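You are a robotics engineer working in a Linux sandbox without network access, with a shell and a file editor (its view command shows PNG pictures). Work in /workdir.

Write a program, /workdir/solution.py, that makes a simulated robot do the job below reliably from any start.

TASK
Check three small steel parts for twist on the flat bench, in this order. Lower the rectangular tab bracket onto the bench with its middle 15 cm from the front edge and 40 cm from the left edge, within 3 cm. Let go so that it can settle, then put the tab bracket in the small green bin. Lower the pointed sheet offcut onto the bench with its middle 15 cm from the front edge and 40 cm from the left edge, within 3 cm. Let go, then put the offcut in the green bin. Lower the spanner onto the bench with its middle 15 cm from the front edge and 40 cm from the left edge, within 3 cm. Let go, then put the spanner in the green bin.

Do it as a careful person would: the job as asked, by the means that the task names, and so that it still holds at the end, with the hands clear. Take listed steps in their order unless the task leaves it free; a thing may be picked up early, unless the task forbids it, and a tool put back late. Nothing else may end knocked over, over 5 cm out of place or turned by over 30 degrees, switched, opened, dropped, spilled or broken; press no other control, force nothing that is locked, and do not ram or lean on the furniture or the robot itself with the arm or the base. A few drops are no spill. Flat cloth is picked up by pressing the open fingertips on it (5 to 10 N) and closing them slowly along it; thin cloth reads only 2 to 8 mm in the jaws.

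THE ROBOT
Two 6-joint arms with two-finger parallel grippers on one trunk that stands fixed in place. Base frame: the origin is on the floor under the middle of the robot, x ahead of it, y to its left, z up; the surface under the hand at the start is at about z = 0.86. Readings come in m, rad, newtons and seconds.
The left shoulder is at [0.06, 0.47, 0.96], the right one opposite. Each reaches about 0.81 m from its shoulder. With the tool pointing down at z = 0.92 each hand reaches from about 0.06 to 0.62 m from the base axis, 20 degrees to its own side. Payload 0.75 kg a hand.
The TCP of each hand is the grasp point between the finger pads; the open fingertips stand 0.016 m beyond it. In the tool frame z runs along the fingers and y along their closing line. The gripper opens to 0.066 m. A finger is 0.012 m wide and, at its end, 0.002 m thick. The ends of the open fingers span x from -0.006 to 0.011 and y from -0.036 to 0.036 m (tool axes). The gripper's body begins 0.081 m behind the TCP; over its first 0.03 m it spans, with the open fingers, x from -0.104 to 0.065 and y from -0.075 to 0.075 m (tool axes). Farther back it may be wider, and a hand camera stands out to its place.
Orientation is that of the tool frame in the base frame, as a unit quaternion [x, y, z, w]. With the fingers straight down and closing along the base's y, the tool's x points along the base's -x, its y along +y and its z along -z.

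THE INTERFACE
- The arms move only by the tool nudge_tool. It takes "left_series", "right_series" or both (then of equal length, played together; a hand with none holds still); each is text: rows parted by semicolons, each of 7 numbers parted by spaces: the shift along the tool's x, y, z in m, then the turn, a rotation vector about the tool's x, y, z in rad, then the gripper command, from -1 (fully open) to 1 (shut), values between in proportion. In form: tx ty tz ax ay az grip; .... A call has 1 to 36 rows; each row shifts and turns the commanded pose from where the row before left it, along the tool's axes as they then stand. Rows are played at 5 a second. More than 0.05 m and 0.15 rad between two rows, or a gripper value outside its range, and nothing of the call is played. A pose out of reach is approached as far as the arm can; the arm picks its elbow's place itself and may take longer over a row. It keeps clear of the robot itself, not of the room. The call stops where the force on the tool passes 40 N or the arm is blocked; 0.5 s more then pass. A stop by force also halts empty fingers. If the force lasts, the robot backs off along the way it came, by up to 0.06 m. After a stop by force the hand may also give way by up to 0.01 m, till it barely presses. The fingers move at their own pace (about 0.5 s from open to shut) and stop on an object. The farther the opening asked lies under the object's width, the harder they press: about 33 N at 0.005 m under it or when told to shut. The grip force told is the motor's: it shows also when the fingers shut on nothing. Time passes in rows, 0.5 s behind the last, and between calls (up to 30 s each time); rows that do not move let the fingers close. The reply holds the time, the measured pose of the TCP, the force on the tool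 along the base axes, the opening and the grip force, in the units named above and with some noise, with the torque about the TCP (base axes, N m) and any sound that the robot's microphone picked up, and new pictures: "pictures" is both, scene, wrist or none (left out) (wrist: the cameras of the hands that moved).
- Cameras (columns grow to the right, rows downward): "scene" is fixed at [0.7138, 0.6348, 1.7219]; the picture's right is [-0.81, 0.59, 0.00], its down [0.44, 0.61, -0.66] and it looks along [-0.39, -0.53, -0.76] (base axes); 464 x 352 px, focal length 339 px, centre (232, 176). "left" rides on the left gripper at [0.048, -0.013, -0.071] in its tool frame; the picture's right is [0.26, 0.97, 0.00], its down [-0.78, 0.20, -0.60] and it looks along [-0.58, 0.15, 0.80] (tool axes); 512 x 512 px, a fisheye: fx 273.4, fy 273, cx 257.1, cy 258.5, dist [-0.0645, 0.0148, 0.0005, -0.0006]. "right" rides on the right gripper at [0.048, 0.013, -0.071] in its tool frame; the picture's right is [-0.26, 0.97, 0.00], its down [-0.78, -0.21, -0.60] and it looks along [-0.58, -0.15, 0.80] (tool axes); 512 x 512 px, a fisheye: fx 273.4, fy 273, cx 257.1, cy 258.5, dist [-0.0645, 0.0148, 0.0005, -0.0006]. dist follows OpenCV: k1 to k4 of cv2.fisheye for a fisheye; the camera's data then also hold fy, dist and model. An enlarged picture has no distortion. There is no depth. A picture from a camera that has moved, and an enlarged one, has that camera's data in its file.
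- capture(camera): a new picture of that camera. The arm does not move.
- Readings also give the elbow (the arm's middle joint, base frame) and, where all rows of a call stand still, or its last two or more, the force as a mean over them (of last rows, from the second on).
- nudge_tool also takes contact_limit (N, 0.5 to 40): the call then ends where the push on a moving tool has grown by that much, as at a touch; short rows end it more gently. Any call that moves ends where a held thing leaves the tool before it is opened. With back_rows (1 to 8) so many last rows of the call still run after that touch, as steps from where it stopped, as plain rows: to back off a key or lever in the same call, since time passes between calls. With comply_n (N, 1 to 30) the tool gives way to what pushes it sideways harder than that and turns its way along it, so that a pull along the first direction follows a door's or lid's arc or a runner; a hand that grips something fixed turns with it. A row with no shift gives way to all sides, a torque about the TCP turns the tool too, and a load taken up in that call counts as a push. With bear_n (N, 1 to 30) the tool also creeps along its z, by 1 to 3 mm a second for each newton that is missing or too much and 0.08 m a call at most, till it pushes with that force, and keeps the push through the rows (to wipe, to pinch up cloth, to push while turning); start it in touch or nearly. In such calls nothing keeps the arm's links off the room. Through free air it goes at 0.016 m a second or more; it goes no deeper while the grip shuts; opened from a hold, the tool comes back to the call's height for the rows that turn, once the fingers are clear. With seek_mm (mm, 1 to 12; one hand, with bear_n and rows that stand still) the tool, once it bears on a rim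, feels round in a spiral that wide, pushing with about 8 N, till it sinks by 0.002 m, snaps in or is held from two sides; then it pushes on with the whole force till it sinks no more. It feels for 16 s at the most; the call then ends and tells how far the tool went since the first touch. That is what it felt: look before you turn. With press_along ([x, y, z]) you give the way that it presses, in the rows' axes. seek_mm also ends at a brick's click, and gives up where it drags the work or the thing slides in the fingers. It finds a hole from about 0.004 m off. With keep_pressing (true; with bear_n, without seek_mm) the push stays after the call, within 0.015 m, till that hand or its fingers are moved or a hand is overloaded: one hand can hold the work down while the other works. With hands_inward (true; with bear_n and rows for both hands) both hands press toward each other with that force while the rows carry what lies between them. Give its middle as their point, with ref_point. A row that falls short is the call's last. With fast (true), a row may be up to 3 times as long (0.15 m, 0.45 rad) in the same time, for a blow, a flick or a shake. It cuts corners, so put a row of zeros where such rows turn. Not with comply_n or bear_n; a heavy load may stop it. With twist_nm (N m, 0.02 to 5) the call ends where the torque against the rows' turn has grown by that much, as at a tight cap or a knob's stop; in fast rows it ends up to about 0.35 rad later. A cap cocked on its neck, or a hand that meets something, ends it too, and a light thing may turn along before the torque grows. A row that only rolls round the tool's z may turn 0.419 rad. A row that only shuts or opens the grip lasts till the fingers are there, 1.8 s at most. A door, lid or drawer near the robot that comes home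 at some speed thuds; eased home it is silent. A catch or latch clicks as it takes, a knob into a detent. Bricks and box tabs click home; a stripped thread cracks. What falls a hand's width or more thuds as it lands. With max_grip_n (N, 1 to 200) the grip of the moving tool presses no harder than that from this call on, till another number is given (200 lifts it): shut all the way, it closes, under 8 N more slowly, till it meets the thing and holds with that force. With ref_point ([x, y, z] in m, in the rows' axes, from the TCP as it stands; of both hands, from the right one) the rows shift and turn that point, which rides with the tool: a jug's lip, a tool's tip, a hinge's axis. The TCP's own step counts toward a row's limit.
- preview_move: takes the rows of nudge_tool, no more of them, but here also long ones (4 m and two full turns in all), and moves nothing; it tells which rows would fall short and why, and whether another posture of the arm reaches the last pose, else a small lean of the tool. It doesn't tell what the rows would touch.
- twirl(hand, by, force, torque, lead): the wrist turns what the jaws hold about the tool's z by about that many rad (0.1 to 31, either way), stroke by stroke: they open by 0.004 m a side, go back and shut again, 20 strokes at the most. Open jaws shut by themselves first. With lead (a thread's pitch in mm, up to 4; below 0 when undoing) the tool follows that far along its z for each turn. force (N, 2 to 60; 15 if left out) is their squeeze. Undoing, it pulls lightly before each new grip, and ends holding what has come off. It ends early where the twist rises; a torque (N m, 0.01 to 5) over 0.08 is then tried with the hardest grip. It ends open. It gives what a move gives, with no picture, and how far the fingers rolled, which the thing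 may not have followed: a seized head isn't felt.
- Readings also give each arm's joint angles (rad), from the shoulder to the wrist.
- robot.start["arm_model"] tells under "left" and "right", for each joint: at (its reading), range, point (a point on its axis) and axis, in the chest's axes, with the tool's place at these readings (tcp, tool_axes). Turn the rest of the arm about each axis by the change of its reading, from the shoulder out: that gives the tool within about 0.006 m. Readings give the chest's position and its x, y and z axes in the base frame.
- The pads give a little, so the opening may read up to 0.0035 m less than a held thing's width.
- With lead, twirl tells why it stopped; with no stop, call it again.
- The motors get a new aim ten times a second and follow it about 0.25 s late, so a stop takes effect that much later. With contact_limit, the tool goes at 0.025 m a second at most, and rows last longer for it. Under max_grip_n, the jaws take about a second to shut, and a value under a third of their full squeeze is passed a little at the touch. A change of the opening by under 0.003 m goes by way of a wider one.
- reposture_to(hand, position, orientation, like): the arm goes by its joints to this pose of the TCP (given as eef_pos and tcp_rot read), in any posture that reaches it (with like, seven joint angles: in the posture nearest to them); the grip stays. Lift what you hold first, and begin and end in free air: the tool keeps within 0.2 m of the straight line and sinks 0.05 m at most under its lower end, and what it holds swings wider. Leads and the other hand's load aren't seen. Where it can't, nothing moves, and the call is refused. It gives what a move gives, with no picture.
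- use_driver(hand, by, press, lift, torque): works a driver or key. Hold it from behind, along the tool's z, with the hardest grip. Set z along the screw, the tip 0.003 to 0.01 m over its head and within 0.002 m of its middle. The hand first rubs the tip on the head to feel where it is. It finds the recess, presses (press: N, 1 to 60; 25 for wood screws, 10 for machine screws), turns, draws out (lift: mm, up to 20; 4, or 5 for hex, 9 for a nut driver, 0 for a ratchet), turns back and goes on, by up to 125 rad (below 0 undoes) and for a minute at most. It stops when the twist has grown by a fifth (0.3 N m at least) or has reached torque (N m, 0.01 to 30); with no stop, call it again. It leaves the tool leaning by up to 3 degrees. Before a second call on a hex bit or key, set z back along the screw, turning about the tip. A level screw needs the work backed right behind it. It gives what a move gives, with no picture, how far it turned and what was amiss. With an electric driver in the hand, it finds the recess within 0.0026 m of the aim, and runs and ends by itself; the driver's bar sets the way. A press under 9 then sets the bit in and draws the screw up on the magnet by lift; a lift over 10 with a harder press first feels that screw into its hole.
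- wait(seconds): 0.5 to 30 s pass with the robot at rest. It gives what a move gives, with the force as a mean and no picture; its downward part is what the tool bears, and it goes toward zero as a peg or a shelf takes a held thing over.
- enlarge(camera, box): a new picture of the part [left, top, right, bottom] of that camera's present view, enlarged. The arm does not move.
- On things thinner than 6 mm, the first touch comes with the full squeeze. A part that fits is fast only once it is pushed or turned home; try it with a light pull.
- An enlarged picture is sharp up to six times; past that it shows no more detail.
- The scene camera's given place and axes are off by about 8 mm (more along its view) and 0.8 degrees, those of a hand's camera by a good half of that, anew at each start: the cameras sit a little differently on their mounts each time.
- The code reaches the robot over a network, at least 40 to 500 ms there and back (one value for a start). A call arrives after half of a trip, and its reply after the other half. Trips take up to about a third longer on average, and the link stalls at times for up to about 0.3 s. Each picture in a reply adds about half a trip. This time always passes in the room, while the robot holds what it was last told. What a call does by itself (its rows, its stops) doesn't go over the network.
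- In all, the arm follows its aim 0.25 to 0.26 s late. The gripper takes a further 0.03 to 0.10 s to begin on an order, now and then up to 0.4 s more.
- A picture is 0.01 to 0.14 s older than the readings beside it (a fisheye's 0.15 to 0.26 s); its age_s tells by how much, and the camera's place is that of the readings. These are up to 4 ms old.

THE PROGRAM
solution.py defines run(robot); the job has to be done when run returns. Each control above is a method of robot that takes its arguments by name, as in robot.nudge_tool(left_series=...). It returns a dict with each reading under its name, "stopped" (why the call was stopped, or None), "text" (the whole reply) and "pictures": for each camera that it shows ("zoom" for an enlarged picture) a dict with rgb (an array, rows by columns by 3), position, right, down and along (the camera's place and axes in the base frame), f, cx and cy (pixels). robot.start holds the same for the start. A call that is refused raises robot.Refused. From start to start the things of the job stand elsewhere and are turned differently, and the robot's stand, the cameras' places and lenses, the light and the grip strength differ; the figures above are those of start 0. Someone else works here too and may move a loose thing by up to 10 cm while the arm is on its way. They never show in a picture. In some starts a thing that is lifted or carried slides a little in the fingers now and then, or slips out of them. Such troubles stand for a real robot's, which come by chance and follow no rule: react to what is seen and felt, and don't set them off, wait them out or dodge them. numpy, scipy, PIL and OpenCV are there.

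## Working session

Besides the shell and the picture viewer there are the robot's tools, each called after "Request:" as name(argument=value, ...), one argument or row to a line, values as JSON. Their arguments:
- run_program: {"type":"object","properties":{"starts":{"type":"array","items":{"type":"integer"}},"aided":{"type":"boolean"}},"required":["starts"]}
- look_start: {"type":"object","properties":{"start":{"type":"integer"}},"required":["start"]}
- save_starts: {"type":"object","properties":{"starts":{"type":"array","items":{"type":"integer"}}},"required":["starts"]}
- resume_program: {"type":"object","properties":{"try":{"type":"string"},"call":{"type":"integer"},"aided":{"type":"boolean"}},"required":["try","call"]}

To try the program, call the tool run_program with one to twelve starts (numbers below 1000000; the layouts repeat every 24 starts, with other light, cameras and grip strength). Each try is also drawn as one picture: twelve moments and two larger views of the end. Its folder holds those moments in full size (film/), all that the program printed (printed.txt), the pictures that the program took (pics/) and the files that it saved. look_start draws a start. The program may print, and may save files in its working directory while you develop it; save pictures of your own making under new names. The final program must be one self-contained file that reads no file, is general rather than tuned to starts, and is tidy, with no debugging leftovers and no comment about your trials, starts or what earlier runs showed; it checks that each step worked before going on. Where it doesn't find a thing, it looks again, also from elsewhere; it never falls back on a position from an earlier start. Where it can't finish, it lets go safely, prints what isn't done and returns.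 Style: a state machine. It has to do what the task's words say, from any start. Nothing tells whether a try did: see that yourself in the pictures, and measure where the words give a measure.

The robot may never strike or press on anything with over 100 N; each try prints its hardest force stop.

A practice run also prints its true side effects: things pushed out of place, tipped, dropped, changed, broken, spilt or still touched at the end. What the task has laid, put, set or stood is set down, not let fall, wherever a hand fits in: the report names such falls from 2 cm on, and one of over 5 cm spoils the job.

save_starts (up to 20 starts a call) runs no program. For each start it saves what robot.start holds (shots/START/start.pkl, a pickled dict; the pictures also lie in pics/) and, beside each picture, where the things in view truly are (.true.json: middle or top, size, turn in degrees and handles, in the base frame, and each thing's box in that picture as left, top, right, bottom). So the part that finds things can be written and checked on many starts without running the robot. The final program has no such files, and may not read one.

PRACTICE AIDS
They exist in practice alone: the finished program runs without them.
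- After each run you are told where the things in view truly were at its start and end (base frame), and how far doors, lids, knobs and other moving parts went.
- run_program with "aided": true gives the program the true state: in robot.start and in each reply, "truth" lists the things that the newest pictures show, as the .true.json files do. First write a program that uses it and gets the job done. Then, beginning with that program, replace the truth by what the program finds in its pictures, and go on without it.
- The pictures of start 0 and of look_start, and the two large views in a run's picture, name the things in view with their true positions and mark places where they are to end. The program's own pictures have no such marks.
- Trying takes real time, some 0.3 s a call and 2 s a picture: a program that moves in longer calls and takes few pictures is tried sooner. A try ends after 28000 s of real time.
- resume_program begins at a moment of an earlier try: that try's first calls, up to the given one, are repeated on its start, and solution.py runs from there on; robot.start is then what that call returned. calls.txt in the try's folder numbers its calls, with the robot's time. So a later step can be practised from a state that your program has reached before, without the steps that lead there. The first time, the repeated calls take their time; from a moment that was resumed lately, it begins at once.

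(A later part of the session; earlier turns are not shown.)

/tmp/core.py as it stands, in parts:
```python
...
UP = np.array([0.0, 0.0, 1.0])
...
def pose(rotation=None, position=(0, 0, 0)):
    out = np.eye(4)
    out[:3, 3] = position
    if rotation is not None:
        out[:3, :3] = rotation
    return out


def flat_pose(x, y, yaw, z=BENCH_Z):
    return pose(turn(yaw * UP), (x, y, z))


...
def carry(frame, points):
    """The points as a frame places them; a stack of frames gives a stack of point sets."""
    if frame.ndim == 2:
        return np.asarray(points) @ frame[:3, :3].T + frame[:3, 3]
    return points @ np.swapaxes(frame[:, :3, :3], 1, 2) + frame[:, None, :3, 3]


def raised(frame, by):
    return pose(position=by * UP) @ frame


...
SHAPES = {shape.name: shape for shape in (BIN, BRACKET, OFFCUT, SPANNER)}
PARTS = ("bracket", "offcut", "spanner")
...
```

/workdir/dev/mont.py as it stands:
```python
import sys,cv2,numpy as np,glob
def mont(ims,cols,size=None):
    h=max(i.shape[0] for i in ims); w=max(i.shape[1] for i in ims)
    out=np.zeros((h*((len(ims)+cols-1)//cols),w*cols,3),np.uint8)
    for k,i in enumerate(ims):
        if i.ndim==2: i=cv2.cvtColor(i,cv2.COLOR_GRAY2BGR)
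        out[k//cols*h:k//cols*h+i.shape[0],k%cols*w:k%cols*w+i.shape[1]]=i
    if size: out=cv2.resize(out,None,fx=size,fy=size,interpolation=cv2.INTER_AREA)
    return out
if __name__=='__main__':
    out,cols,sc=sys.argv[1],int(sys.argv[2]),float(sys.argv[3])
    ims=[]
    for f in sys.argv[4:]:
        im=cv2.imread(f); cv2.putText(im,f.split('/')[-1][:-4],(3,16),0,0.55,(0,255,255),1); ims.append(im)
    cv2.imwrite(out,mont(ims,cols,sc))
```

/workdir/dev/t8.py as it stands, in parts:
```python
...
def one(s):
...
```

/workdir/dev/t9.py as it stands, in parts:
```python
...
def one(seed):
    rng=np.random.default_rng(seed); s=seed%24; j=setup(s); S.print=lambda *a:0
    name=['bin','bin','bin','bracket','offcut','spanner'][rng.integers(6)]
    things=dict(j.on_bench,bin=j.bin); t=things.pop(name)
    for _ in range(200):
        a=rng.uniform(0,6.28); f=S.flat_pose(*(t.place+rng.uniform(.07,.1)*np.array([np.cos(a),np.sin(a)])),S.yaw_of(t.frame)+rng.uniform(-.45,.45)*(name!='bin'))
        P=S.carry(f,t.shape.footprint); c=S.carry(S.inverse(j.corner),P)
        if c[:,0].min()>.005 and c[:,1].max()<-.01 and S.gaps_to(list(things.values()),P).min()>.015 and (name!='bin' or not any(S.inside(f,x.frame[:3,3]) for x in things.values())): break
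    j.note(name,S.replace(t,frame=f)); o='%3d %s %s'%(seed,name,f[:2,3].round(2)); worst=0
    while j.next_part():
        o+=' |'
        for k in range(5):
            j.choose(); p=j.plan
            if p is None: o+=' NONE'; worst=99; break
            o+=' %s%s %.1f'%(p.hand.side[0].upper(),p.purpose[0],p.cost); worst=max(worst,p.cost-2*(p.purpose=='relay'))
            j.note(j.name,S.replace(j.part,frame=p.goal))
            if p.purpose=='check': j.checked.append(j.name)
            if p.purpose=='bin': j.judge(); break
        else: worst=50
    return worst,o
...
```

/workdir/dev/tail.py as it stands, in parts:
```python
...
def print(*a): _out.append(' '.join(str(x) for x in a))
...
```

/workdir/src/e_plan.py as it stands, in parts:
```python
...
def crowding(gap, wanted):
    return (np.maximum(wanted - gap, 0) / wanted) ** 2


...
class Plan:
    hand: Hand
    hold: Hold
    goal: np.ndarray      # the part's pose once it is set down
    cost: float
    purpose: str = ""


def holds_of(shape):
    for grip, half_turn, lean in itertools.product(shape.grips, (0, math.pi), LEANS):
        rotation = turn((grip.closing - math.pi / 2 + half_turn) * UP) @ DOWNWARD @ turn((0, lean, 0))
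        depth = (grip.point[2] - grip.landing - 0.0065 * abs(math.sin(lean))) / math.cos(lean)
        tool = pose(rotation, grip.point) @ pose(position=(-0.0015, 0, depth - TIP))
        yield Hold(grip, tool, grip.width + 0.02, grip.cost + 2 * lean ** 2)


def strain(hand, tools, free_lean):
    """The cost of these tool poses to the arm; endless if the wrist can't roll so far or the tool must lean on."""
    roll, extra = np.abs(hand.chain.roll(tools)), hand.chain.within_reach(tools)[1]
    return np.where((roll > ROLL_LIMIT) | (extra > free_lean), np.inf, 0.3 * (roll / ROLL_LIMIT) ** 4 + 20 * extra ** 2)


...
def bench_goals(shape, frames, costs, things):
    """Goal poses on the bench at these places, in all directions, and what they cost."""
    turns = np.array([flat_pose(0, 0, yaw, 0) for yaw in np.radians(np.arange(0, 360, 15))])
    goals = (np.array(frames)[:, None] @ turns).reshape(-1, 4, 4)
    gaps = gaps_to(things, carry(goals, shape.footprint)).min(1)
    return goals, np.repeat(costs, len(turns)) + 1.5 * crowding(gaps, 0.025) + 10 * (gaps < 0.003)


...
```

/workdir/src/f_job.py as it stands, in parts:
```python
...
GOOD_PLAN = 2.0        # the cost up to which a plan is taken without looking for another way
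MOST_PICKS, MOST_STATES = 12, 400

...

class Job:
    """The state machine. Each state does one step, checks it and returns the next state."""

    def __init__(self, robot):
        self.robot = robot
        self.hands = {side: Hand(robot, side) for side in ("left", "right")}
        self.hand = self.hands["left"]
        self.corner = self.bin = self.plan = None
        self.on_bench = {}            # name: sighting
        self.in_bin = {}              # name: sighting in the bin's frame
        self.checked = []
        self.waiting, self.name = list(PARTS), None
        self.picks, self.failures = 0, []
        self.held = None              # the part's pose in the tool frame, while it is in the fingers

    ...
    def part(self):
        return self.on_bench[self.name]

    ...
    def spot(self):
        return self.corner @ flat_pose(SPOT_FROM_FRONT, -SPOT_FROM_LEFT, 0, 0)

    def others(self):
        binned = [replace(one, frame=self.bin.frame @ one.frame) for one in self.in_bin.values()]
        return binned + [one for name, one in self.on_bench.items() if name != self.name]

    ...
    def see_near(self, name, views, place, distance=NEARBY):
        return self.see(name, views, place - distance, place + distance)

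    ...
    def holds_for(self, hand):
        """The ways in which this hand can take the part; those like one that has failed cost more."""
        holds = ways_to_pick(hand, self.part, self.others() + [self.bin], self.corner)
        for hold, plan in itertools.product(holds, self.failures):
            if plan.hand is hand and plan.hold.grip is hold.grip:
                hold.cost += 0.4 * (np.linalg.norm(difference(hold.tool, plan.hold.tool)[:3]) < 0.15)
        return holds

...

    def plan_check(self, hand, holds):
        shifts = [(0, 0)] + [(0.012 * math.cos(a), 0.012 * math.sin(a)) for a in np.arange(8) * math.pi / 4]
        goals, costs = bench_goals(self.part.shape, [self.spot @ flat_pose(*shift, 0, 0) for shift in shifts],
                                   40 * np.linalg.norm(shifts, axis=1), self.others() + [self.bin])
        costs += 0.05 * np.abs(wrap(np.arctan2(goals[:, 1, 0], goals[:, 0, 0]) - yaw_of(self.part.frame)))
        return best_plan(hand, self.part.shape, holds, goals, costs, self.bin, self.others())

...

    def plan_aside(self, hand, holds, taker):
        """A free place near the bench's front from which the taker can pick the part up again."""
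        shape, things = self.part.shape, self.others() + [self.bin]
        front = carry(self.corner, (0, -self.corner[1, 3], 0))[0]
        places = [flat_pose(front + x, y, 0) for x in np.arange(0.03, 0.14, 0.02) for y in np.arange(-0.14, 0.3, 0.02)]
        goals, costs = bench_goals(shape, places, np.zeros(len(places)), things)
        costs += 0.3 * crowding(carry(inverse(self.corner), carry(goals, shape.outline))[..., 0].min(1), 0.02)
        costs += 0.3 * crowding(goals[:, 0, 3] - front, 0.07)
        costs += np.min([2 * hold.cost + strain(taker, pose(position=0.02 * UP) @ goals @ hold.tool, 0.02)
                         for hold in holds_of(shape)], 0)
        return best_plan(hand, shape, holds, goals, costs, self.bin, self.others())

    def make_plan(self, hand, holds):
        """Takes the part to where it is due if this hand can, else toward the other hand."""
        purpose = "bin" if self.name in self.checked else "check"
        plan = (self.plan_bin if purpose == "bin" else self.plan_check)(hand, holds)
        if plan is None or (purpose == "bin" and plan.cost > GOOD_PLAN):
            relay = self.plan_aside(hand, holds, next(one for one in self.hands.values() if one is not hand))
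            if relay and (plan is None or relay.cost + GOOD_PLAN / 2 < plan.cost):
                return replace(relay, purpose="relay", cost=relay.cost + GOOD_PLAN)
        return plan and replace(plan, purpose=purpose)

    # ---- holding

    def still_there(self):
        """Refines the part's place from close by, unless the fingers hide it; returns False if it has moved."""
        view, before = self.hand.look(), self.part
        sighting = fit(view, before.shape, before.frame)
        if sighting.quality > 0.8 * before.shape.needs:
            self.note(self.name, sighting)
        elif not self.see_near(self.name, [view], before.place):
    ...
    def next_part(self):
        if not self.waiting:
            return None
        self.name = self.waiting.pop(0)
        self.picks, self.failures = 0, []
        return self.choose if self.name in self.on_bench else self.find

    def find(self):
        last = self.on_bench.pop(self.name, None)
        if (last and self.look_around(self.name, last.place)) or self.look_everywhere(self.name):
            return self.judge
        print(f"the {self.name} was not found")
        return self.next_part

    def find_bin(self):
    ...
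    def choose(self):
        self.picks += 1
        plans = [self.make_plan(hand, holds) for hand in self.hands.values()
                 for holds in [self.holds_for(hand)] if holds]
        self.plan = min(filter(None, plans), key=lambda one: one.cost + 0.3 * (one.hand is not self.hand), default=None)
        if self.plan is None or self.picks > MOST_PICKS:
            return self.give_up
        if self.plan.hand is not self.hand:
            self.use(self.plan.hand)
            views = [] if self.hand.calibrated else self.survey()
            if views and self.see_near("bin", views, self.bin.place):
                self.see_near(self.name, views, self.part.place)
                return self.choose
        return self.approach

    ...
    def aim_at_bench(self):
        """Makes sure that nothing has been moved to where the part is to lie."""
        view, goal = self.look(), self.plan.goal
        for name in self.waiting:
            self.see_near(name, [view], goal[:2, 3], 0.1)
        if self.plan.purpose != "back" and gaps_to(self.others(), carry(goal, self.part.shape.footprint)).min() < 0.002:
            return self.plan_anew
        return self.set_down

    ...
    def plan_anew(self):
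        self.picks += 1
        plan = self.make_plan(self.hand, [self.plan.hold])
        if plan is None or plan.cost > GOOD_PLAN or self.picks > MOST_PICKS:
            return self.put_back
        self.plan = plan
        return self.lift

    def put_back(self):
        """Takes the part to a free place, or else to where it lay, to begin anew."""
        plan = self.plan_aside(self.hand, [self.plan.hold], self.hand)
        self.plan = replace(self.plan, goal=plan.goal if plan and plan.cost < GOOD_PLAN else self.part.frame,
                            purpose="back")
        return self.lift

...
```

```bash
cd /workdir && cat src/c_find.py; cat dev/t8.py; cat dev/tail.py; cat dev/build.sh; ls runs
```

```text
# ---------------------------------------------------------------- shapes

def line(start, end, step=0.003):
    """Points along an edge, each with the edge's direction."""
    start, way = np.array(start), np.subtract(end, start)
    count = max(2, round(np.linalg.norm(way) / step))
    return np.array([(*(start + way * (k + 1) / (count + 1)), *unit(way)) for k in range(count)])


def lines(corners, z, step=0.003):
    return [line((*a, z), (*b, z), step) for a, b in zip(corners, corners[1:])]


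def arc(x, y, radius, z, start, end, count):
    return np.array([(x + radius * math.cos(a), y + radius * math.sin(a), z, -math.sin(a), math.cos(a), 0)
                     for a in np.linspace(start, end, count)])


def rectangle(half_length, half_width):
    return [(sx * half_length, sy * half_width) for sx, sy in ((-1, -1), (1, -1), (1, 1), (-1, 1), (-1, -1))]


@dataclass
class Grip:
    point: tuple          # the middle of what the fingers take
    closing: float        # the direction in which they close
    width: float
    landing: float = 0.0  # the height of what the fingertips come down on
    cost: float = 0.0


@dataclass(eq=False)
class Shape:
    """The model of a thing. Its frame is on the ground under its middle."""
    name: str
    level: float          # the height of most of its edges
    needs: float          # the least quality of a sighting that is believed
    edges: list           # groups of edge points that the search goes by
    details: list         # more such groups, for the fit
    blocks: list          # the room it takes: x from, x to, y from, y to, top
    grips: list

    def __post_init__(self):
        self.points = np.vstack(self.edges + self.details)[:, :3]
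        self.outline = np.vstack([self.points[::2], self.points[1::2] * (1, 1, 0)])
        self.footprint = np.array([(x, y, 0) for x0, x1, y0, y1, _ in self.blocks for x, y in itertools.product(
            *(np.linspace(a, b, 2 + int((b - a) / 0.009)) for a, b in ((x0, x1), (y0, y1))))])
        self.radius = np.linalg.norm(self.points[:, :2], axis=1).max()


BIN_TOP, BIN_FLOOR = 0.06, 0.005
BIN_OUTSIDE, BIN_INSIDE = np.array([0.095, 0.070]), np.array([0.083, 0.058])
BIN = Shape(
    "bin", BIN_TOP, 0.75,
    [np.vstack(pair) for pair in zip(*(lines(rectangle(*half), BIN_TOP, 0.01) for half in (BIN_OUTSIDE, BIN_INSIDE)))],
    [],
    [(-0.095, -0.083, -0.07, 0.07, BIN_TOP), (0.083, 0.095, -0.07, 0.07, BIN_TOP),
     (-0.095, 0.095, -0.07, -0.058, BIN_TOP), (-0.095, 0.095, 0.058, 0.07, BIN_TOP)],
    [])
BRACKET = Shape(
    "bracket", 0.003, 0.7,
    lines([(0.031, 0.016), (-0.035, 0.016), (-0.035, -0.016), (0.031, -0.016)], 0.003)
    + [arc(-0.019, 0, 0.0045, 0.003, 0, 5.5, 8)],
    [np.vstack([line((x, -0.012, 0.022), (x, 0.012, 0.022)) for x in (0.032, 0.035)])],
    [(-0.035, 0.035, -0.016, 0.016, 0.003), (0.032, 0.035, -0.016, 0.016, 0.022)],
    [Grip((0.0335, 0, 0.012), 0, 0.003, 0.003), Grip((0.006, 0, 0.002), math.pi / 2, 0.032, cost=0.3)])
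OFFCUT = Shape(
    "offcut", 0.002, 0.75,
    lines([(-0.0345, -0.0125), (0.0375, -0.0155), (0.0225, 0.0155), (-0.0345, -0.0112)], 0.002),
    [],
    [(-0.0375, 0.0, -0.015, 0.005, 0.002), (0.0, 0.0375, -0.0155, 0.0155, 0.002),
     (-0.038, -0.036, -0.0135, -0.0075, 0.012)],
    [Grip((-0.037, -0.0105, 0.007), 0, 0.002, 0.002), Grip((0.0, -0.005, 0.001), math.radians(101), 0.018, cost=0.8)])
SHANK = np.array([(-0.064, 0.0061, -0.0062), (-0.03, 0.0060, -0.0061), (0.0, 0.0062, -0.0064),
                  (0.036, 0.0066, -0.0071), (0.056, 0.0076, -0.0084)])
SPANNER = Shape(
    "spanner", 0.005, 0.58,
    [np.vstack(lines(SHANK[:, (0, side)], 0.004, 0.005)) for side in (1, 2)]
    + [arc(-0.0765, 0, 0.0104, 0.007, 0.5, math.tau - 0.5, 14),
       np.vstack([arc(0.0743, 0.0013, 0.0149, 0.005, *span, 6) for span in ((1.0, 2.3), (-2.2, -0.7))])],
    [arc(-0.0765, 0, 0.007, 0.008, 0, 5.7, 10),
     np.vstack([line((0.071, 0.0074, 0.005), (0.083, 0.0104, 0.005)),
                line((0.073, -0.0057, 0.005), (0.087, -0.0021, 0.005))])],
    [(-0.087, -0.066, -0.0105, 0.0105, 0.009), (-0.066, 0.06, -0.008, 0.008, 0.006),
     (0.06, 0.087, -0.015, 0.016, 0.007)],
    [Grip((x, 0, 0.003), math.pi / 2, 0.014, cost=cost) for x, cost in ((0.004, 0.0), (-0.011, 0.4), (0.019, 0.4))])
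SHAPES = {shape.name: shape for shape in (BIN, BRACKET, OFFCUT, SPANNER)}
PARTS = ("bracket", "offcut", "spanner")


# ---------------------------------------------------------------- finding things

DIRECTIONS = 16
# How freely a fit may turn about and shift along x, y and z.
ON_BENCH = np.array([1e-4, 1e-4, 0.2, 0.01, 0.01, 1e-5])
ROUGHLY_ON_BENCH = np.array([0.003, 0.003, 0.2, 0.01, 0.01, 0.001])
IN_FINGERS = np.array([0.003, 0.03, 0.005, 0.003, 0.0005, 0.0005])


@dataclass
class Sighting:
    shape: Shape
    frame: np.ndarray
    quality: float        # the share of the visible edges that were found
    seen: float           # the share of the edges that were in view

    @property
    def place(self):
        return self.frame[:2, 3]


def edge_maps(views, grid):
    """For each direction, how clearly an edge runs that way near each second cell of the grid."""
    total, weights = np.zeros((DIRECTIONS, *grid.shape), np.float32), np.zeros(grid.shape, np.float32)
    for view in views:
        pixels, grain = view.pixels(grid.points), view.grain(grid.points)
        weight = cv2.erode((view.sees(pixels) & (grain < 0.0025)).astype(np.uint8), np.ones((3, 3))) / (1e3 * grain)
        picture = blur(view.sample(view.smooth, pixels), 0.6)
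        along_x, along_y = (cv2.Sobel(picture, cv2.CV_32F, k, 1 - k) / 8 for k in (0, 1))
        energy = (along_x ** 2 + along_y ** 2).mean(2) + 1e-9
        cosine, sine = (along_y ** 2 - along_x ** 2).mean(2) / energy, -2 * (along_x * along_y).mean(2) / energy
        strength = (np.clip((np.sqrt(energy) - 0.04) / 0.1, 0, 1) * weight).astype(np.float32)
        for k, angle in enumerate(np.arange(DIRECTIONS) * math.tau / DIRECTIONS):
            total[k] += strength * np.maximum(cosine * math.cos(angle) + sine * math.sin(angle), 0) ** 3
        weights += weight
    maps = np.where(weights > 0, total / (weights + 1e-9), 0.3)
    return [cv2.dilate(layer, np.ones((3, 3)))[::2, ::2].copy() for layer in maps]


def candidates(views, shape, low, high, count):
    """The poses between low and high where the shape's outline fits the pictures best."""
    rim = math.ceil(shape.radius / 0.002) + 1
    grid = Grid(np.subtract(low, 0.002 * rim), np.add(high, 0.002 * rim), 0.001, BENCH_Z + shape.level)
    maps = edge_maps(views, grid)
    rows, columns = np.subtract(maps[0].shape, 2 * rim)
    best, best_yaw = np.zeros((2, rows, columns), np.float32)
    for yaw in np.arange(0, math.tau, 0.0024 / shape.radius):
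        scores = []
        for edge in shape.edges:
            cells = rim + np.rint(carry(flat_pose(0, 0, yaw), edge[:, :3])[:, :2] / 0.002).astype(int)
            ways = np.rint((np.arctan2(edge[:, 4], edge[:, 3]) + yaw) * DIRECTIONS / math.pi).astype(int) % DIRECTIONS
            scores.append(sum(maps[k][i:i + rows, j:j + columns] for k, (i, j) in zip(ways, cells)) / len(edge))
        score = 0.65 * np.mean(scores, 0) + 0.35 * np.min(scores, 0)
        best_yaw[score > best] = yaw
        np.maximum(best, score, out=best)
    peaks = np.argwhere((best == cv2.dilate(best, np.ones((5, 5)))) & (best > 0.25))
    peaks = peaks[np.argsort(-best[tuple(peaks.T)])[:count]]
    return [flat_pose(*(low + 0.002 * peak), best_yaw[tuple(peak)]) for peak in peaks]


def nearest_edges(view, frame, model, reach):
    """For each model point: the nearest picture edge across it, its normal, and whether it is in view and found."""
    pixels = view.pixels(carry(frame, model[:, :3]))
    along = unit(view.pixels(carry(frame, model[:, :3] + 0.001 * model[:, 3:])) - pixels)
    normal = along[:, ::-1] * (-1, 1)
    offsets = np.arange(-2 * math.ceil(reach) - 3, 2 * math.ceil(reach) + 4) / 2
    across = pixels[:, None] + offsets[:, None] * normal[:, None]
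    strips = [view.sample(view.smooth, across + shift * along[:, None]) for shift in (-1.5, 0, 1.5)]
    profile = np.mean(strips, 0)
    slope = np.sqrt(((profile[:, 2:] - profile[:, :-2]) ** 2).mean(2))
    skewed = np.sqrt(((strips[2] - strips[0]) ** 2).mean(2))[:, 2:-2] / 3
    before, here, after = slope[:, :-2], slope[:, 1:-1], slope[:, 2:]
    peak = (here >= before) & (here > after) & (here > 0.07) & (skewed < 0.35 * here) & view.sees(across[:, 2:-2])
    merit = peak * np.sqrt(np.minimum(here, 0.8))
    merit = merit * np.exp(-0.8 * (offsets[2:-2] / reach) ** 2)
    pick = np.arange(len(model)), merit.argmax(1)
    offset = offsets[2:-2][pick[1]] + (before - after)[pick] / np.minimum((before - 2 * here + after)[pick], -1e-6) / 4
    visible = view.sees(pixels[None])[0]
    return pixels + offset[:, None] * normal, normal, visible, visible & (merit[pick] > 0)


def fit(view, shape, start, freedom=ON_BENCH, axes=None):
    """Moves the shape from start onto the picture's edges, along and about its own axes or the given ones."""
    groups, axes = shape.edges + shape.details, start if axes is None else axes
    model, change = np.vstack(groups), np.zeros(6)
    pixel = np.linalg.norm(start[:3, 3] - view.camera[:3, 3]) / view.lens["f"]

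    def placed(values):
        return axes @ nudged(np.eye(4), values * freedom) @ inverse(axes) @ start

    def gaps(values):
        return ((view.pixels(carry(placed(values), model[:, :3])) - targets) * normal).sum(1)

    def misfit(values):
        scaled = 3 * gaps(values)[found] / reach
        return np.r_[np.sign(scaled) * np.sqrt(np.log1p(scaled ** 2)) * reach / 3, values]

    for reach in np.maximum(np.array((0.004, 0.0025, 0.0015, 0.001)) / pixel, 2):
        targets, normal, visible, found = nearest_edges(view, placed(change), model, reach)
        change = least_squares(misfit, change, max_nfev=8).x
    hits = found & (np.abs(gaps(change)) < max(0.9, 0.0007 / pixel))
    ends = np.cumsum([len(group) for group in groups])[:-1]
    shares = [hit.sum() / shown.sum() for hit, shown in zip(np.split(hits, ends), np.split(visible, ends))
              if shown.mean() > 0.4]
    return Sighting(shape, placed(change), sum(shares) / max(len(shares), 1), len(shares) / len(groups))


def inside(bin_frame, points):
    return np.all(np.abs(carry(inverse(bin_frame), points)[..., :2]) < BIN_INSIDE + 0.003, axis=-1)


def green_share(view, points):
    pixels = view.pixels(points.reshape(1, -1, 3))
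    rgb = view.sample(view.rgb, pixels)[view.sees(pixels)]
    return np.count_nonzero(rgb[:, 1] > 1.15 * rgb[:, ::2].mean(1)) / (len(rgb) + 2)


def green_as_bin(view, frame):
    """Checks that the picture is green where the bin would be, and that the green ends at its sides."""
    eye = carry(inverse(frame), view.camera[:3, 3])
    for side in lines(rectangle(*BIN_OUTSIDE + 0.008), BIN_TOP, 0.008):
        facing_camera = np.cross(eye - side[0, :3], side[0, 3:])[2] > 0
        if green_share(view, carry(frame, side[:, :3] * (1, 1, not facing_camera))) > 0.35:
            return False
    return green_share(view, carry(frame, Grid(-BIN_OUTSIDE, BIN_OUTSIDE, 0.01, BIN_TOP).points)) > 0.45


def search(views, shape, low, high, bin_frame=None):
    """The best sighting of the shape with its middle between low and high, or None."""
    best, best_merit = None, 0.0
    for frame in candidates(views, shape, np.array(low), np.array(high), 6):
        near = [view for view in views if view.grain(frame[:3, 3]) < 0.0022]
        if shape is BIN:
            fits = [fit(view, BIN, frame, ROUGHLY_ON_BENCH) for view in near if green_as_bin(view, frame)]
        else:
            floor = BIN_FLOOR if bin_frame is not None and inside(bin_frame, frame[:3, 3]) else 0.0
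            fits = [fit(view, shape, raised(frame, floor)) for view in near]
        fits = sorted((one for one in fits if one.seen > 0.6), key=lambda one: -one.quality * one.seen ** 0.3)
        if fits and fits[0].quality >= shape.needs:
            merit = fits[0].quality * fits[0].seen ** 0.3 + 0.1 * sum(one.quality for one in fits[1:3])
            if merit > best_merit:
                best, best_merit = fits[0], merit
    return best


def find_corner(views):
    """The bench's front left corner, with x toward the back, or None."""
    grid = Grid((0.1, -0.15), (0.7, 0.9), 0.002)
    steps, count = np.zeros((2, *grid.shape), np.float32), np.zeros(grid.shape, np.float32)
    for view in views:
        pixels = view.pixels(grid.points)
        shown = cv2.erode((view.sees(pixels) & (view.grain(grid.points) < 0.004)).astype(np.uint8), np.ones((5, 5)))
        level = blur(np.log(view.sample(view.grey, pixels) + 10), 1.0)
        steps += shown * np.clip(np.gradient(level), -0.12, 0.12)
        count += shown
    steps /= count + 0.5

    def strongest(step, frames, along):
        cells = (carry(np.array(frames), along)[..., :2] - grid.low) / grid.step
        scores = View.sample(step, cells[..., ::-1]).mean(1)
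        return frames[scores.argmax()], scores.max()

    front, front_score = strongest(
        steps[0], [flat_pose(x, 0.25, yaw) for x in np.arange(0.15, 0.5, 0.002) for yaw in np.arange(-0.1, 0.1, 0.005)],
        np.linspace((0, -0.25, 0), (0, 0.25, 0), 50))
    corner, left_score = strongest(-steps[1], [front @ flat_pose(0, y, 0, 0) for y in np.arange(0.15, 0.6, 0.002)],
                                   np.linspace((0.01, 0, 0), (0.19, 0, 0), 30))
    return corner if min(front_score, left_score) > 0.025 else None

from lib import *
import json
def truth(s):
    T={}
    for f in glob.glob('../shots/%d/pics/*.true.json'%s):
        d=json.load(open(f))
        for t in (d if isinstance(d,list) else d.get('things',d.get('truth',[]))):
            for k in ('bracket','offcut','spanner','green bin','bench'):
                if k in t['name'] and 'goal' not in t['name']: T[k.split()[-1]]=t
    return T
def setup(s):
    class R: start=pickle.load(open('../shots/%d/start.pkl'%s,'rb'))
    T=truth(s); j=S.Job(R); b=T['bench']['centre']; j.corner=S.flat_pose(b[0]-.36,b[1]+1.21,0)
    for n in ('bin',)+S.PARTS: j.note(n,S.Sighting(S.SHAPES[n],S.flat_pose(*T[n]['centre'][:2],np.radians(T[n]['yaw'])),1,1))
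    for h in j.hands.values(): h.calibrated=True
    j.use=lambda h:setattr(j,'hand',h)
    return j
def one(s):
    j=setup(s); o='%2d L%.3f'%(s,np.linalg.norm(j.bin.place-[.06,.47])); t=time.time(); S.print=lambda *a:0
    while j.next_part():
        o+=' |'
        for k in range(4):
            j.choose(); p=j.plan
            if p is None: o+=' NONE'; break
            o+=' %s%s g%d l%.0f %.1f'%(p.hand.side[0].upper(),p.purpose[0],j.part.shape.grips.index(p.hold.grip),np.degrees(np.arccos(-p.hold.tool[2,2])),p.cost)
            j.note(j.name,S.replace(j.part,frame=p.goal))
            if p.purpose=='check': j.checked.append(j.name)
            if p.purpose=='bin': j.judge(); break
    im=np.full((150,200,3),255,np.uint8)
    for sh,f in [(S.BIN,np.eye(4))]+[(x.shape,x.frame) for x in j.in_bin.values()]:
        P=S.carry(f,sh.points); dots(im,np.c_[100+P[:,0]*1e3,75-P[:,1]*1e3],col=(0,0,0),r=.8)
    cv2.putText(im,str(s),(2,12),0,.4,(0,0,255))
    return o+' t%.0f'%(time.time()-t),im
if __name__=='__main__':
    from multiprocessing import Pool
    ims=[]
    for o,im in Pool(2).imap(one,[int(a) for a in sys.argv[1:]] or range(24)): print(o,flush=True); ims.append(im)
    save(ims,6)


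import pickle as _pickle, traceback as _tb, time as _time, builtins as _bi
np.set_printoptions(precision=4, suppress=True, linewidth=170)
_out=[]
def print(*a): _out.append(' '.join(str(x) for x in a))
class _Logger:
    def __init__(s, robot):
        s.robot=robot; s.Refused=robot.Refused; s.log=[]; s.start=s.note('start',{},robot.start)
    def note(s,name,kw,r):
        c=dict(r); c['pictures']={k:dict(p,rgb=cv2.imencode('.png',p['rgb'])[1]) for k,p in (r.get('pictures') or {}).items()}
        s.log.append((name,kw,c)); s.last=r
        return r
    def __getattr__(s,name):
        f=getattr(s.robot,name)
        return lambda **kw: s.note(name,kw,f(**kw))
_K=np.array([57.3]*3+[1e3]*3); _ev=[]
def _at(job): return len(job.robot.log)-1
def _trace(name):
    f=getattr(Job,name)
    def g(job,*a,**k):
        t=_time.process_time(); n=_at(job)
        print('[%d] %s %s %s'%(n,name,job.name,job.hand.side[0]))
        r=f(job,*a,**k)
        if name=='choose' and job.plan:
            p=job.plan; print('    plan',p.hand.side,p.purpose,'cost %.2f'%p.cost,'grip',p.hold.grip.point,'lean %.0f'%np.degrees(np.arccos(-p.hold.tool[2,2])),'open %.3f'%p.hold.opening,'goal',p.goal[:2,3].round(3),'%.0f'%np.degrees(yaw_of(p.goal)),'cpu %.1f'%(_time.process_time()-t))
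        return r
    g.__name__=name; setattr(Job,name,g)
for _n in 'start find choose approach grasp try_again lift carry_over lost put_back plan_anew give_up find_bin aim_at_bin set_down verify_in_bin verify_on_bench recover look_around look_everywhere'.split():
    if hasattr(Job,_n): _trace(_n)
_search,_fit,_lower,_cal=search,fit,Hand.lower,calibrate
_depth=[0]; _lastfit=[None]; _L=[None]
def search(views,shape,*a):
    name=shape.name; _depth[0]+=1; r=_search(views,shape,*a); _depth[0]-=1
    print('    search',name,len(views),r and '%s %.0f q%.2f s%.2f %s'%(r.place.round(4),np.degrees(yaw_of(r.frame)),r.quality,r.seen,0))
    _ev.append(('search',len(_L[0].log)-1,views[-1].hand.side,name,r and (0,r.frame,r.quality),views[-1].hand.errors)); return r
def fit(view,shape,start,*a,**k):
    r=_fit(view,shape,start,*a,**k)
    if not _depth[0]:
        _lastfit[0]=r
        if len(a)<2: print('    fit',shape.name,'q%.2f s%.2f'%(r.quality,r.seen),(difference(r.frame,start)*_K).round(1))
        _ev.append(('fit',len(_L[0].log)-1,view.hand.side,shape.name,(0,r.frame,r.quality),view.hand.errors))
    return r
def _lw(h,target,*a,**k):
    n=len(_L[0].log); r=_lower(h,target,*a,**k); print('    lower',r,len(_L[0].log)-n,'calls',(difference(h.tool,target)*_K).round(1),'F',h.reply[h.side+'_contact_force']); return r
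Hand.lower=_lw
_touch=Hand.touch
def _tc(h,*a,**k):
    b=h.tool; n=len(_L[0].log); r=_touch(h,*a,**k); print('    touch',r,len(_L[0].log)-n,'calls',(difference(h.tool,b)*_K).round(1),'tip %.1f'%(1e3*(carry(h.tool,(0,0,TIP))[2]-BENCH_Z)),'F',h.reply[h.side+'_contact_force']); return r
Hand.touch=_tc
def calibrate(h,V):
    r=_cal(h,V); print('    cal',r,(h.errors*np.r_[[57.3]*9,[1e3]*3]).round(1)); return r
_sh=Job.still_held
def _shw(job):
    r=_sh(job); e=_lastfit[0]; tips=pose(position=(0,0,TIP))
    print('    in hand q%.2f s%.2f'%(e.quality,e.seen),job.hand.width,job.hand.reply[job.hand.side+'_grip_force'],(difference(inverse(tips)@job.held@job.plan.hold.tool@tips,np.eye(4))*_K).round(1),'h %.0f'%(1e3*(job.hand.tips[2]-BENCH_Z))); return r
Job.still_held=_shw
_run=run
def run(robot):
    L=_L[0]=_Logger(robot); _out.clear(); _ev.clear()
    try: _run(L)
    except Exception: print(_tb.format_exc()[-1200:]); _bi.print(_out[-1])
    finally:
        _pickle.dump(L.log,open('log.pkl','wb')); _pickle.dump(_ev,open('ev.pkl','wb')); open('trace.txt','w').write('\n'.join(_out)+'\n')
        _T=' '.join(_out); _bi.print('; '.join(o[:60] for o in _out if not o.startswith((' ','[')) and 'is in the bin' not in o and 'has settled' not in o or o.startswith('not'))[-300:], {k:_T.count('] '+k) for k in 'grasp try_again lost put_back plan_anew recover find look_around'.split() if '] '+k in _T})
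#!/bin/bash
cd /workdir; cat src/*.py > /tmp/sol.py; [ "$1" != final ] && cat dev/tail.py >> /tmp/sol.py; [ -n "$2" ] && cat $2 >> /tmp/sol.py; python -m py_compile /tmp/sol.py && cp /tmp/sol.py solution.py
003_start0
004_start3
005_start10
005_start4
005_start7
006_start3
007_start0
007_start1
007_start10
007_start11
007_start2
007_start3
007_start4
007_start5
007_start6
007_start7
007_start8
007_start9
008_start12
008_start13
008_start14
009_start1
009_start5
010_start1
011_start1
012_start1
013_start0
013_start12
013_start2
013_start3
013_start4
013_start5
014_start0
014_start10
014_start11
014_start13
014_start14
014_start15
014_start17
014_start4
014_start6
014_start7
014_start8
014_start9
015_start16
015_start18
015_start19
015_start20
015_start21
015_start22
015_start23
015_start25
015_start30
015_start34
015_start4
015_start41
016_start26
016_start27
016_start29
016_start31
016_start32
016_start33
016_start35
016_start36
```

```bash
cd /workdir && cp -r src /tmp/src_before && (cd dev && timeout 550 python t8.py > /tmp/t8_before.txt; cat /tmp/t8_before.txt); cat dev/lib.py | head -30
```

```text
 0 L0.699 | Lc g0 l0 0.0 Lr g0 l0 2.0 Rb g0 l0 0.3 | Lc g0 l0 0.0 Lr g0 l0 2.1 Rb g0 l0 0.5 | Lc g0 l0 0.0 Lr g0 l0 2.1 Rb g0 l7 0.9 t5
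 1 L0.647 | Lc g0 l0 0.0 Lb g0 l26 1.3 | Lc g0 l0 0.0 Lb g0 l13 0.8 | Lc g0 l0 1.0 Lb g0 l18 1.5 t2
 2 L0.629 | Lc g0 l0 0.0 Lb g0 l26 0.6 | Lc g0 l0 0.0 Lb g0 l13 0.5 | Lc g0 l0 0.0 Lb g0 l13 0.8 t1
 3 L0.646 | Lc g0 l0 0.0 Lb g0 l18 0.7 | Lc g0 l0 0.0 Lb g0 l26 1.3 | Lc g0 l0 0.0 Lb g0 l18 1.3 t1
 4 L0.655 | Lc g0 l0 0.0 Lb g1 l26 1.5 | Lc g0 l0 0.0 Lb g0 l22 1.5 | Lc g0 l0 0.0 Lr g0 l0 2.5 Rb g0 l18 1.3 t3
 5 L0.580 | Lc g0 l0 0.1 Lb g0 l0 0.3 | Lc g0 l0 0.0 Lb g0 l7 0.1 | Lc g0 l0 0.1 Lb g0 l7 0.9 t1
 6 L0.552 | Lc g0 l0 0.0 Lb g0 l13 0.4 | Lc g0 l0 0.0 Lb g0 l0 0.1 | Lc g0 l0 0.0 Lb g0 l0 0.6 t1
 7 L0.649 | Lc g0 l0 0.0 Lb g0 l26 1.4 | Lc g0 l0 0.0 Lb g0 l13 0.9 | Lc g0 l0 0.0 Lb g0 l18 1.4 t1
 8 L0.610 | Lc g0 l0 0.0 Lb g0 l22 0.7 | Lc g0 l0 0.0 Lb g0 l7 0.4 | Lc g0 l0 0.0 Lb g0 l7 0.8 t1
 9 L0.642 | Lc g0 l0 0.0 Lb g1 l18 0.9 | Lc g0 l0 0.0 Lb g1 l18 1.5 | Lc g0 l0 0.0 Lr g0 l0 2.1 Rb g0 l0 0.8 t3
10 L0.650 | Lc g0 l0 0.0 Lb g0 l26 1.0 | Lc g0 l0 0.0 Lb g0 l18 0.8 | Lc g0 l0 0.0 Lb g0 l18 1.5 t2
11 L0.559 | Lc g0 l0 0.0 Lb g0 l13 0.4 | Lc g0 l0 0.0 Lb g0 l0 0.1 | Lc g0 l0 0.0 Lb g0 l0 0.6 t1
12 L0.619 | Lc g0 l0 0.0 Lb g0 l13 0.4 | Lc g0 l0 0.0 Lb g0 l22 0.6 | Lc g0 l0 0.1 Lb g0 l13 0.6 t1
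13 L0.647 | Lc g0 l0 0.0 Lb g0 l26 1.1 | Lc g0 l0 0.0 Lb g0 l13 0.8 | Lc g0 l0 0.0 Lb g0 l18 1.5 t1
14 L0.576 | Lc g0 l0 0.0 Lb g0 l0 0.3 | Lc g0 l0 0.0 Lb g0 l7 0.1 | Lc g0 l0 0.0 Lb g0 l7 0.1 t1
15 L0.553 | Lc g0 l0 0.0 Lb g0 l13 0.3 | Lc g0 l0 0.0 Lb g0 l0 0.2 | Lc g0 l0 0.0 Lb g0 l7 0.6 t1
16 L0.625 | Lc g0 l0 0.0 Lb g0 l18 0.5 | Lc g0 l0 0.0 Lb g0 l7 0.6 | Lc g0 l0 0.0 Lb g0 l13 1.0 t1
17 L0.690 | Lc g0 l0 0.0 Lr g0 l0 2.0 Rb g0 l0 0.2 | Lc g0 l0 0.0 Lr g0 l0 2.0 Rb g0 l0 0.2 | Lc g0 l0 0.0 Lr g0 l0 2.0 Rb g0 l7 0.8 t5
18 L0.660 | Lc g0 l0 0.0 Lb g0 l13 1.2 | Lc g0 l0 0.0 Lb g0 l22 1.2 | Lc g0 l0 0.0 Lb g0 l18 1.7 t1
19 L0.593 | Lc g0 l0 0.0 Lb g0 l7 0.7 | Lc g0 l0 0.0 Lb g0 l7 0.4 | Lc g0 l0 0.0 Lb g0 l13 1.0 t1
20 L0.643 | Lc g0 l0 0.1 Lb g1 l26 1.3 | Lc g0 l0 0.0 Lb g0 l26 1.0 | Lc g0 l0 0.1 Lb g0 l13 1.6 t1
21 L0.582 | Lc g0 l0 0.0 Lb g0 l7 0.5 | Lc g0 l0 0.0 Lb g0 l7 0.3 | Lc g0 l0 0.1 Lb g2 l0 0.7 t1
22 L0.630 | Lc g0 l0 0.0 Lb g0 l18 0.7 | Lc g0 l0 0.0 Lb g0 l7 0.7 | Lc g0 l0 0.0 Lb g0 l13 1.0 t1
23 L0.695 | Lc g0 l0 0.0 Lr g0 l0 2.0 Rb g0 l0 0.2 | Lc g0 l0 0.0 Lr g0 l0 2.0 Rb g0 l7 0.2 | Lc g0 l0 0.0 Lr g0 l0 2.0 Rb g0 l0 0.8 t5
import sys,pickle,glob,time,types,os,math
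import numpy as np, cv2
sys.path.insert(0,'/workdir/dev')
from mont import mont
np.set_printoptions(precision=4, suppress=True, linewidth=170)
def core():
    m=types.ModuleType('core'); sys.modules['core']=m
    src=''.join(open(f).read() for f in sorted(glob.glob('/workdir/src/*.py')))
    open('/tmp/core.py','w').write(src)
    exec(compile(src,'/tmp/core.py','exec'),m.__dict__); return m
S=core()
def load(run):
    L=pickle.load(open('/workdir/runs/%s/log.pkl'%run,'rb'))
    for name,kw,r in L:
        for p in r.get('pictures',{}).values(): p['rgb']=cv2.imdecode(p['rgb'],1)
    return L
def truths(L):
    T={}
    for _,_,r in L:
        for t in r.get('truth') or []:
            for k in ('bracket','offcut','spanner','green bin','bench'):
                if k in t['name'] and 'goal' not in t['name']: T[k.split()[-1]]=t
    return T
def views(L,side):
    class R: start=L[0][2]
    h=S.Hand(R,side)
    return h,[S.View(h,r) for _,_,r in L if side in r.get('pictures',{})]
def bgr(v): return np.ascontiguousarray(v.lens['rgb'][...,::-1])
def save(ims,cols,size=None): cv2.imwrite('/workdir/view/a.png',mont(ims,cols,size))
def calibrated(run,side,L=None):
```

```bash
cd /workdir && python - <<'E'
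p='src/f_job.py'; s=open(p).read()
def rep(a,b):
    global s
    assert s.count(a)==1,(s.count(a),a); s=s.replace(a,b)
rep('''class Job:
''','''def cheapest(plans, extra=lambda plan: 0):
    return min(filter(None, plans), key=lambda plan: plan.cost + extra(plan), default=None)


class Job:
''')
rep('''        self.waiting, self.name = list(PARTS), None
''','''        self.waiting = list(PARTS)
        self.due = self.name = None   # the part whose turn it is, and the one that is being handled
''')
rep('''    def plan_check(self, hand, holds):
        shifts = [(0, 0)] + [(0.012 * math.cos(a), 0.012 * math.sin(a)) for a in np.arange(8) * math.pi / 4]
        goals, costs = bench_goals(self.part.shape, [self.spot @ flat_pose(*shift, 0, 0) for shift in shifts],
                                   40 * np.linalg.norm(shifts, axis=1), self.others() + [self.bin])
''','''    def spot_goals(self, things):
        shifts = [(0, 0)] + [(0.012 * math.cos(a), 0.012 * math.sin(a)) for a in np.arange(8) * math.pi / 4]
        return bench_goals(SHAPES[self.due], [self.spot @ flat_pose(*shift, 0, 0) for shift in shifts],
                           40 * np.linalg.norm(shifts, axis=1), things)

    def in_the_way(self):
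        """The waiting part, if there is one, that leaves the due one no room on the check spot."""
        return next((name for name in self.waiting if name in self.on_bench and self.due not in self.checked
                     and self.spot_goals([self.on_bench[name]])[1].min() > 1), None)

    def plan_check(self, hand, holds):
        goals, costs = self.spot_goals(self.others() + [self.bin])
''')
rep('''    def plan_aside(self, hand, holds, taker):
        """A free place near the bench's front from which the taker can pick the part up again."""
''','''    def plan_aside(self, hand, holds, follow_up=None):
        """A free place near the bench's front from which the part can be picked up again, or for this follow-up."""
''')
rep('''        costs += np.min([2 * hold.cost + strain(taker, pose(position=0.02 * UP) @ goals @ hold.tool, 0.02)
                         for hold in holds_of(shape)], 0)
''','''        costs += 3 * crowding(np.linalg.norm(carry(goals, shape.footprint) - self.spot[:3, 3], axis=2).min(1), 0.06)
        taker, next_holds = (follow_up.hand, [follow_up.hold]) if follow_up else (hand, holds_of(shape))
        costs += np.min([hold.cost + strain(taker, raised(goals, 0.02) @ hold.tool, 0.02) for hold in next_holds], 0)
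''')
a=s.index('    def make_plan('); b=s.index('    # ---- holding')
s=s[:a]+'''    def make_plan(self, hand, holds):
        """Takes the part to where it is due, or else to where another hand or hold can take over."""
        if self.name != self.due:
            return self.plan_aside(hand, holds)
        purpose, planner = ("bin", self.plan_bin) if self.name in self.checked else ("check", self.plan_check)
        plan = planner(hand, holds)
        if plan is None or plan.cost > GOOD_PLAN:
            follow_up = cheapest(planner(one, list(holds_of(self.part.shape))) for one in self.hands.values())
            relay = follow_up and self.plan_aside(hand, holds, follow_up)
            if relay and (plan is None or relay.cost + follow_up.cost + RELAY < plan.cost):
                return replace(relay, cost=relay.cost + follow_up.cost + RELAY)
        return plan and replace(plan, purpose=purpose)

'''+s[b:]
rep('''MOST_PICKS,''','''RELAY = 0.7            # the cost of setting a part down on its way
MOST_PICKS,''')
rep('''        self.name = self.waiting.pop(0)
''','''        self.due = self.name = self.waiting.pop(0)
''')
rep('''        print(f"the {self.name} was not found")
        return self.next_part
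''','''        print(f"the {self.name} was not found")
        return self.next_part if self.name == self.due else self.choose
''')
rep('''        self.picks += 1
        plans = [self.make_plan(hand, holds) for hand in self.hands.values()
                 for holds in [self.holds_for(hand)] if holds]
        self.plan = min(filter(None, plans), key=lambda one: one.cost + 0.3 * (one.hand is not self.hand), default=None)
''','''        self.picks += 1
        self.name = self.in_the_way() or self.due
        self.plan = cheapest((self.make_plan(hand, holds) for hand in self.hands.values()
                              for holds in [self.holds_for(hand)] if holds), lambda one: 0.3 * (one.hand is not self.hand))
''')
rep('''        for name in self.waiting:
            self.see_near(name, [view], goal[:2, 3], 0.1)
''','''        for name in self.waiting:
            if name != self.name:
                self.see_near(name, [view], goal[:2, 3], 0.1)
''')
rep('''        if plan is None or plan.cost > GOOD_PLAN or self.picks > MOST_PICKS:
''','''        if plan is None or self.picks > MOST_PICKS or (plan.purpose == "check" and self.in_the_way()):
''')
rep('''self.plan_aside(self.hand, [self.plan.hold], self.hand)''','''self.plan_aside(self.hand, [self.plan.hold])''')
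open(p,'w').write(s)
p='src/e_plan.py'; s=open(p).read()
rep('''    purpose: str = ""
''','''    purpose: str = "aside"    # or "check", "bin" or "back"
''')
open(p,'w').write(s)
E
cd dev && sed -i "s/p.cost-2\*(p.purpose=='relay')/p.cost/; s/o+=' %s%s %.1f'%(p.hand.side\[0\].upper(),p.purpose\[0\],p.cost)/o+=' %s%s%s %.1f'%(p.hand.side[0].upper(),p.purpose[0],'*'*(j.name!=j.due),p.cost)/" t9.py && timeout 550 python t8.py > /tmp/t8_after.txt; cat /tmp/t8_after.txt
```

```text
 0 L0.699 | Lc g0 l0 0.0 La g0 l0 1.0 Rb g0 l7 0.3 | Lc g0 l0 0.0 La g0 l0 0.9 Rb g0 l7 0.1 | Lc g0 l0 0.0 La g0 l0 1.9 Rb g0 l0 0.8 t7
 1 L0.647 | Lc g0 l0 0.0 Lb g0 l26 1.3 | Lc g0 l0 0.0 Lb g0 l13 0.8 | Lc g0 l0 1.0 Lb g0 l18 1.5 t2
 2 L0.629 | Lc g0 l0 0.0 Lb g0 l26 0.6 | Lc g0 l0 0.0 Lb g0 l13 0.5 | Lc g0 l0 0.0 Lb g0 l13 0.8 t1
 3 L0.646 | Lc g0 l0 0.0 Lb g0 l18 0.7 | Lc g0 l0 0.0 Lb g0 l26 1.3 | Lc g0 l0 0.0 Lb g0 l18 1.3 t1
 4 L0.655 | Lc g0 l0 0.0 Lb g1 l26 1.5 | Lc g0 l0 0.0 Lb g0 l22 1.5 | Lc g0 l0 0.0 Lb g0 l18 2.1 t2
 5 L0.580 | Lc g0 l0 0.1 Lb g0 l0 0.3 | Lc g0 l0 0.0 Lb g0 l7 0.1 | Lc g0 l0 0.1 Lb g0 l7 0.9 t1
 6 L0.552 | Lc g0 l0 0.0 Lb g0 l13 0.4 | Lc g0 l0 0.0 Lb g0 l0 0.1 | Lc g0 l0 0.0 Lb g0 l0 0.6 t1
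 7 L0.649 | Lc g0 l0 0.0 Lb g0 l26 1.4 | Lc g0 l0 0.0 Lb g0 l13 0.9 | Lc g0 l0 0.0 Lb g0 l18 1.4 t2
 8 L0.610 | Lc g0 l0 0.0 Lb g0 l22 0.7 | Lc g0 l0 0.0 Lb g0 l7 0.4 | Lc g0 l0 0.0 Lb g0 l7 0.8 t1
 9 L0.642 | Lc g0 l0 0.0 Lb g1 l18 0.9 | Lc g0 l0 0.0 Lb g1 l18 1.5 | Lc g0 l0 0.0 La g0 l0 1.6 Rb g0 l0 0.8 t3
10 L0.650 | Lc g0 l0 0.0 Lb g0 l26 1.0 | Lc g0 l0 0.0 Lb g0 l18 0.8 | Lc g0 l0 0.0 Lb g0 l18 1.5 t2
11 L0.559 | Lc g0 l0 0.0 Lb g0 l13 0.4 | Lc g0 l0 0.0 Lb g0 l0 0.1 | Lc g0 l0 0.0 Lb g0 l0 0.6 t1
12 L0.619 | Lc g0 l0 0.0 Lb g0 l13 0.4 | Lc g0 l0 0.0 Lb g0 l22 0.6 | Lc g0 l0 0.1 Lb g0 l13 0.6 t1
13 L0.647 | Lc g0 l0 0.0 Lb g0 l26 1.1 | Lc g0 l0 0.0 Lb g0 l13 0.8 | Lc g0 l0 0.0 Lb g0 l18 1.5 t1
14 L0.576 | Lc g0 l0 0.0 Lb g0 l0 0.3 | Lc g0 l0 0.0 Lb g0 l7 0.1 | Lc g0 l0 0.0 Lb g0 l7 0.1 t1
15 L0.553 | Lc g0 l0 0.0 Lb g0 l13 0.3 | Lc g0 l0 0.0 Lb g0 l0 0.2 | Lc g0 l0 0.0 Lb g0 l7 0.6 t1
16 L0.625 | Lc g0 l0 0.0 Lb g0 l18 0.5 | Lc g0 l0 0.0 Lb g0 l7 0.6 | Lc g0 l0 0.0 Lb g0 l13 1.0 t1
17 L0.690 | Lc g0 l0 0.0 La g0 l0 0.9 Rb g0 l0 0.2 | Lc g0 l0 0.0 La g0 l0 0.9 Rb g0 l0 0.2 | Lc g0 l0 0.0 La g0 l0 1.6 Rb g0 l7 0.8 t8
18 L0.660 | Lc g0 l0 0.0 Lb g0 l13 1.2 | Lc g0 l0 0.0 Lb g0 l22 1.2 | Lc g0 l0 0.0 Lb g0 l18 1.7 t1
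19 L0.593 | Lc g0 l0 0.0 Lb g0 l7 0.7 | Lc g0 l0 0.0 Lb g0 l7 0.4 | Lc g0 l0 0.0 Lb g0 l13 1.0 t1
20 L0.643 | Lc g0 l0 0.1 Lb g1 l26 1.3 | Lc g0 l0 0.0 Lb g0 l26 1.0 | Lc g0 l0 0.1 Lb g0 l13 1.6 t1
21 L0.582 | Lc g0 l0 0.0 Lb g0 l7 0.5 | Lc g0 l0 0.0 Lb g0 l7 0.3 | Lc g0 l0 0.1 Lb g2 l0 0.7 t1
22 L0.630 | Lc g0 l0 0.0 Lb g0 l18 0.7 | Lc g0 l0 0.0 Lb g0 l7 0.7 | Lc g0 l0 0.0 Lb g0 l13 1.0 t1
23 L0.695 | Lc g0 l0 0.0 La g0 l0 0.9 Rb g0 l0 0.2 | Lc g0 l0 0.0 Lb g0 l26 1.9 | Lc g0 l0 0.0 La g0 l0 1.5 Rb g0 l0 0.8 t5
```

```bash
cd /workdir/dev && timeout 570 python t9.py 0 120
```

```text
 48 bin [ 0.51 -0.07] | Lc 0.0 La 1.7 Rb 0.7 | Lc 0.0 La 1.5 La 1.5 La 1.5 La 1.5 | Lc 0.0 La 2.7 Rb 0.9
113 bin [ 0.53 -0.01] | Lc 0.0 Lb 2.0 | Lc 0.0 La 1.9 Rb 1.0 | Lc 0.0 La 2.8 Rb 1.9
 76 bracket [0.43 0.24] | Lc 0.0 Lb 1.5 | Lc 0.0 Lb 1.6 | Lc 0.0 Lb 2.5
 28 bracket [0.42 0.27] | Lc 0.0 Lb 1.5 | Lc 0.0 Lb 1.6 | Lc 0.0 Lb 2.5
  4 offcut [0.4  0.23] | Lc 0.6 Lb 1.5 | Lc 0.0 Lb 1.6 | Lc 0.0 Lb 2.5
 52 spanner [0.54 0.39] | Lc 0.0 Lb 1.5 | Lc 0.0 Lb 1.5 | Lc 0.0 Lb 2.2
100 offcut [0.44 0.13] | Lc 0.1 Lb 1.4 | Lc 0.0 Lb 1.5 | Lc 0.0 Lb 2.1
 56 bin [ 0.51 -0.02] | Lc 0.0 La 1.4 Rb 0.6 | Lc 0.0 Lb 1.1 | Lc 0.0 Lb 2.1
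 49 bin [ 0.38 -0.13] | Lc 0.0 La 1.0 Rb 0.2 | Lc 0.0 Lb 1.4 | Lc 1.0 La 2.0 Rb 0.4
118 bin [ 0.45 -0.1 ] | Lc 0.0 La 1.0 Rb 0.3 | Lc 0.0 Lb 2.0 | Lc 0.0 La 1.8 Rb 0.8
 24 bin [ 0.53 -0.06] | Lc 0.0 La 1.3 Rb 0.5 | Lc 0.0 La 1.7 Rb 0.8 | Lc 0.0 La 2.0 Rb 1.2
 74 bin [ 0.42 -0.14] | Lc 0.0 La 0.9 Rb 0.2 | Lc 0.0 La 0.9 Rb 0.1 | Lc 0.0 La 1.9 Rb 0.9
 71 spanner [0.42 0.41] | Lc 0.0 La 0.9 Rb 0.2 | Lc 0.0 Lb 1.9 | Lc 0.0 La 1.5 Rb 0.8
 96 offcut [0.34 0.04] | Lc 0.0 La 1.2 Rb 0.5 | Lc 0.0 La 1.1 Rb 0.3 | Lc 0.0 La 1.9 Rb 0.8
 92 bin [ 0.51 -0.04] | Lc 0.1 La 1.3 Rb 0.4 | Lc 0.0 Lb 1.9 | Lc 0.1 La 1.8 Rb 1.1
 62 bin [ 0.46 -0.07] | Lc 0.0 Lb 1.8 | Lc 0.0 Lb 1.8 | Lc 0.0 La 1.6 Rb 0.8
120 [1.4679 1.6311 1.9088]
```

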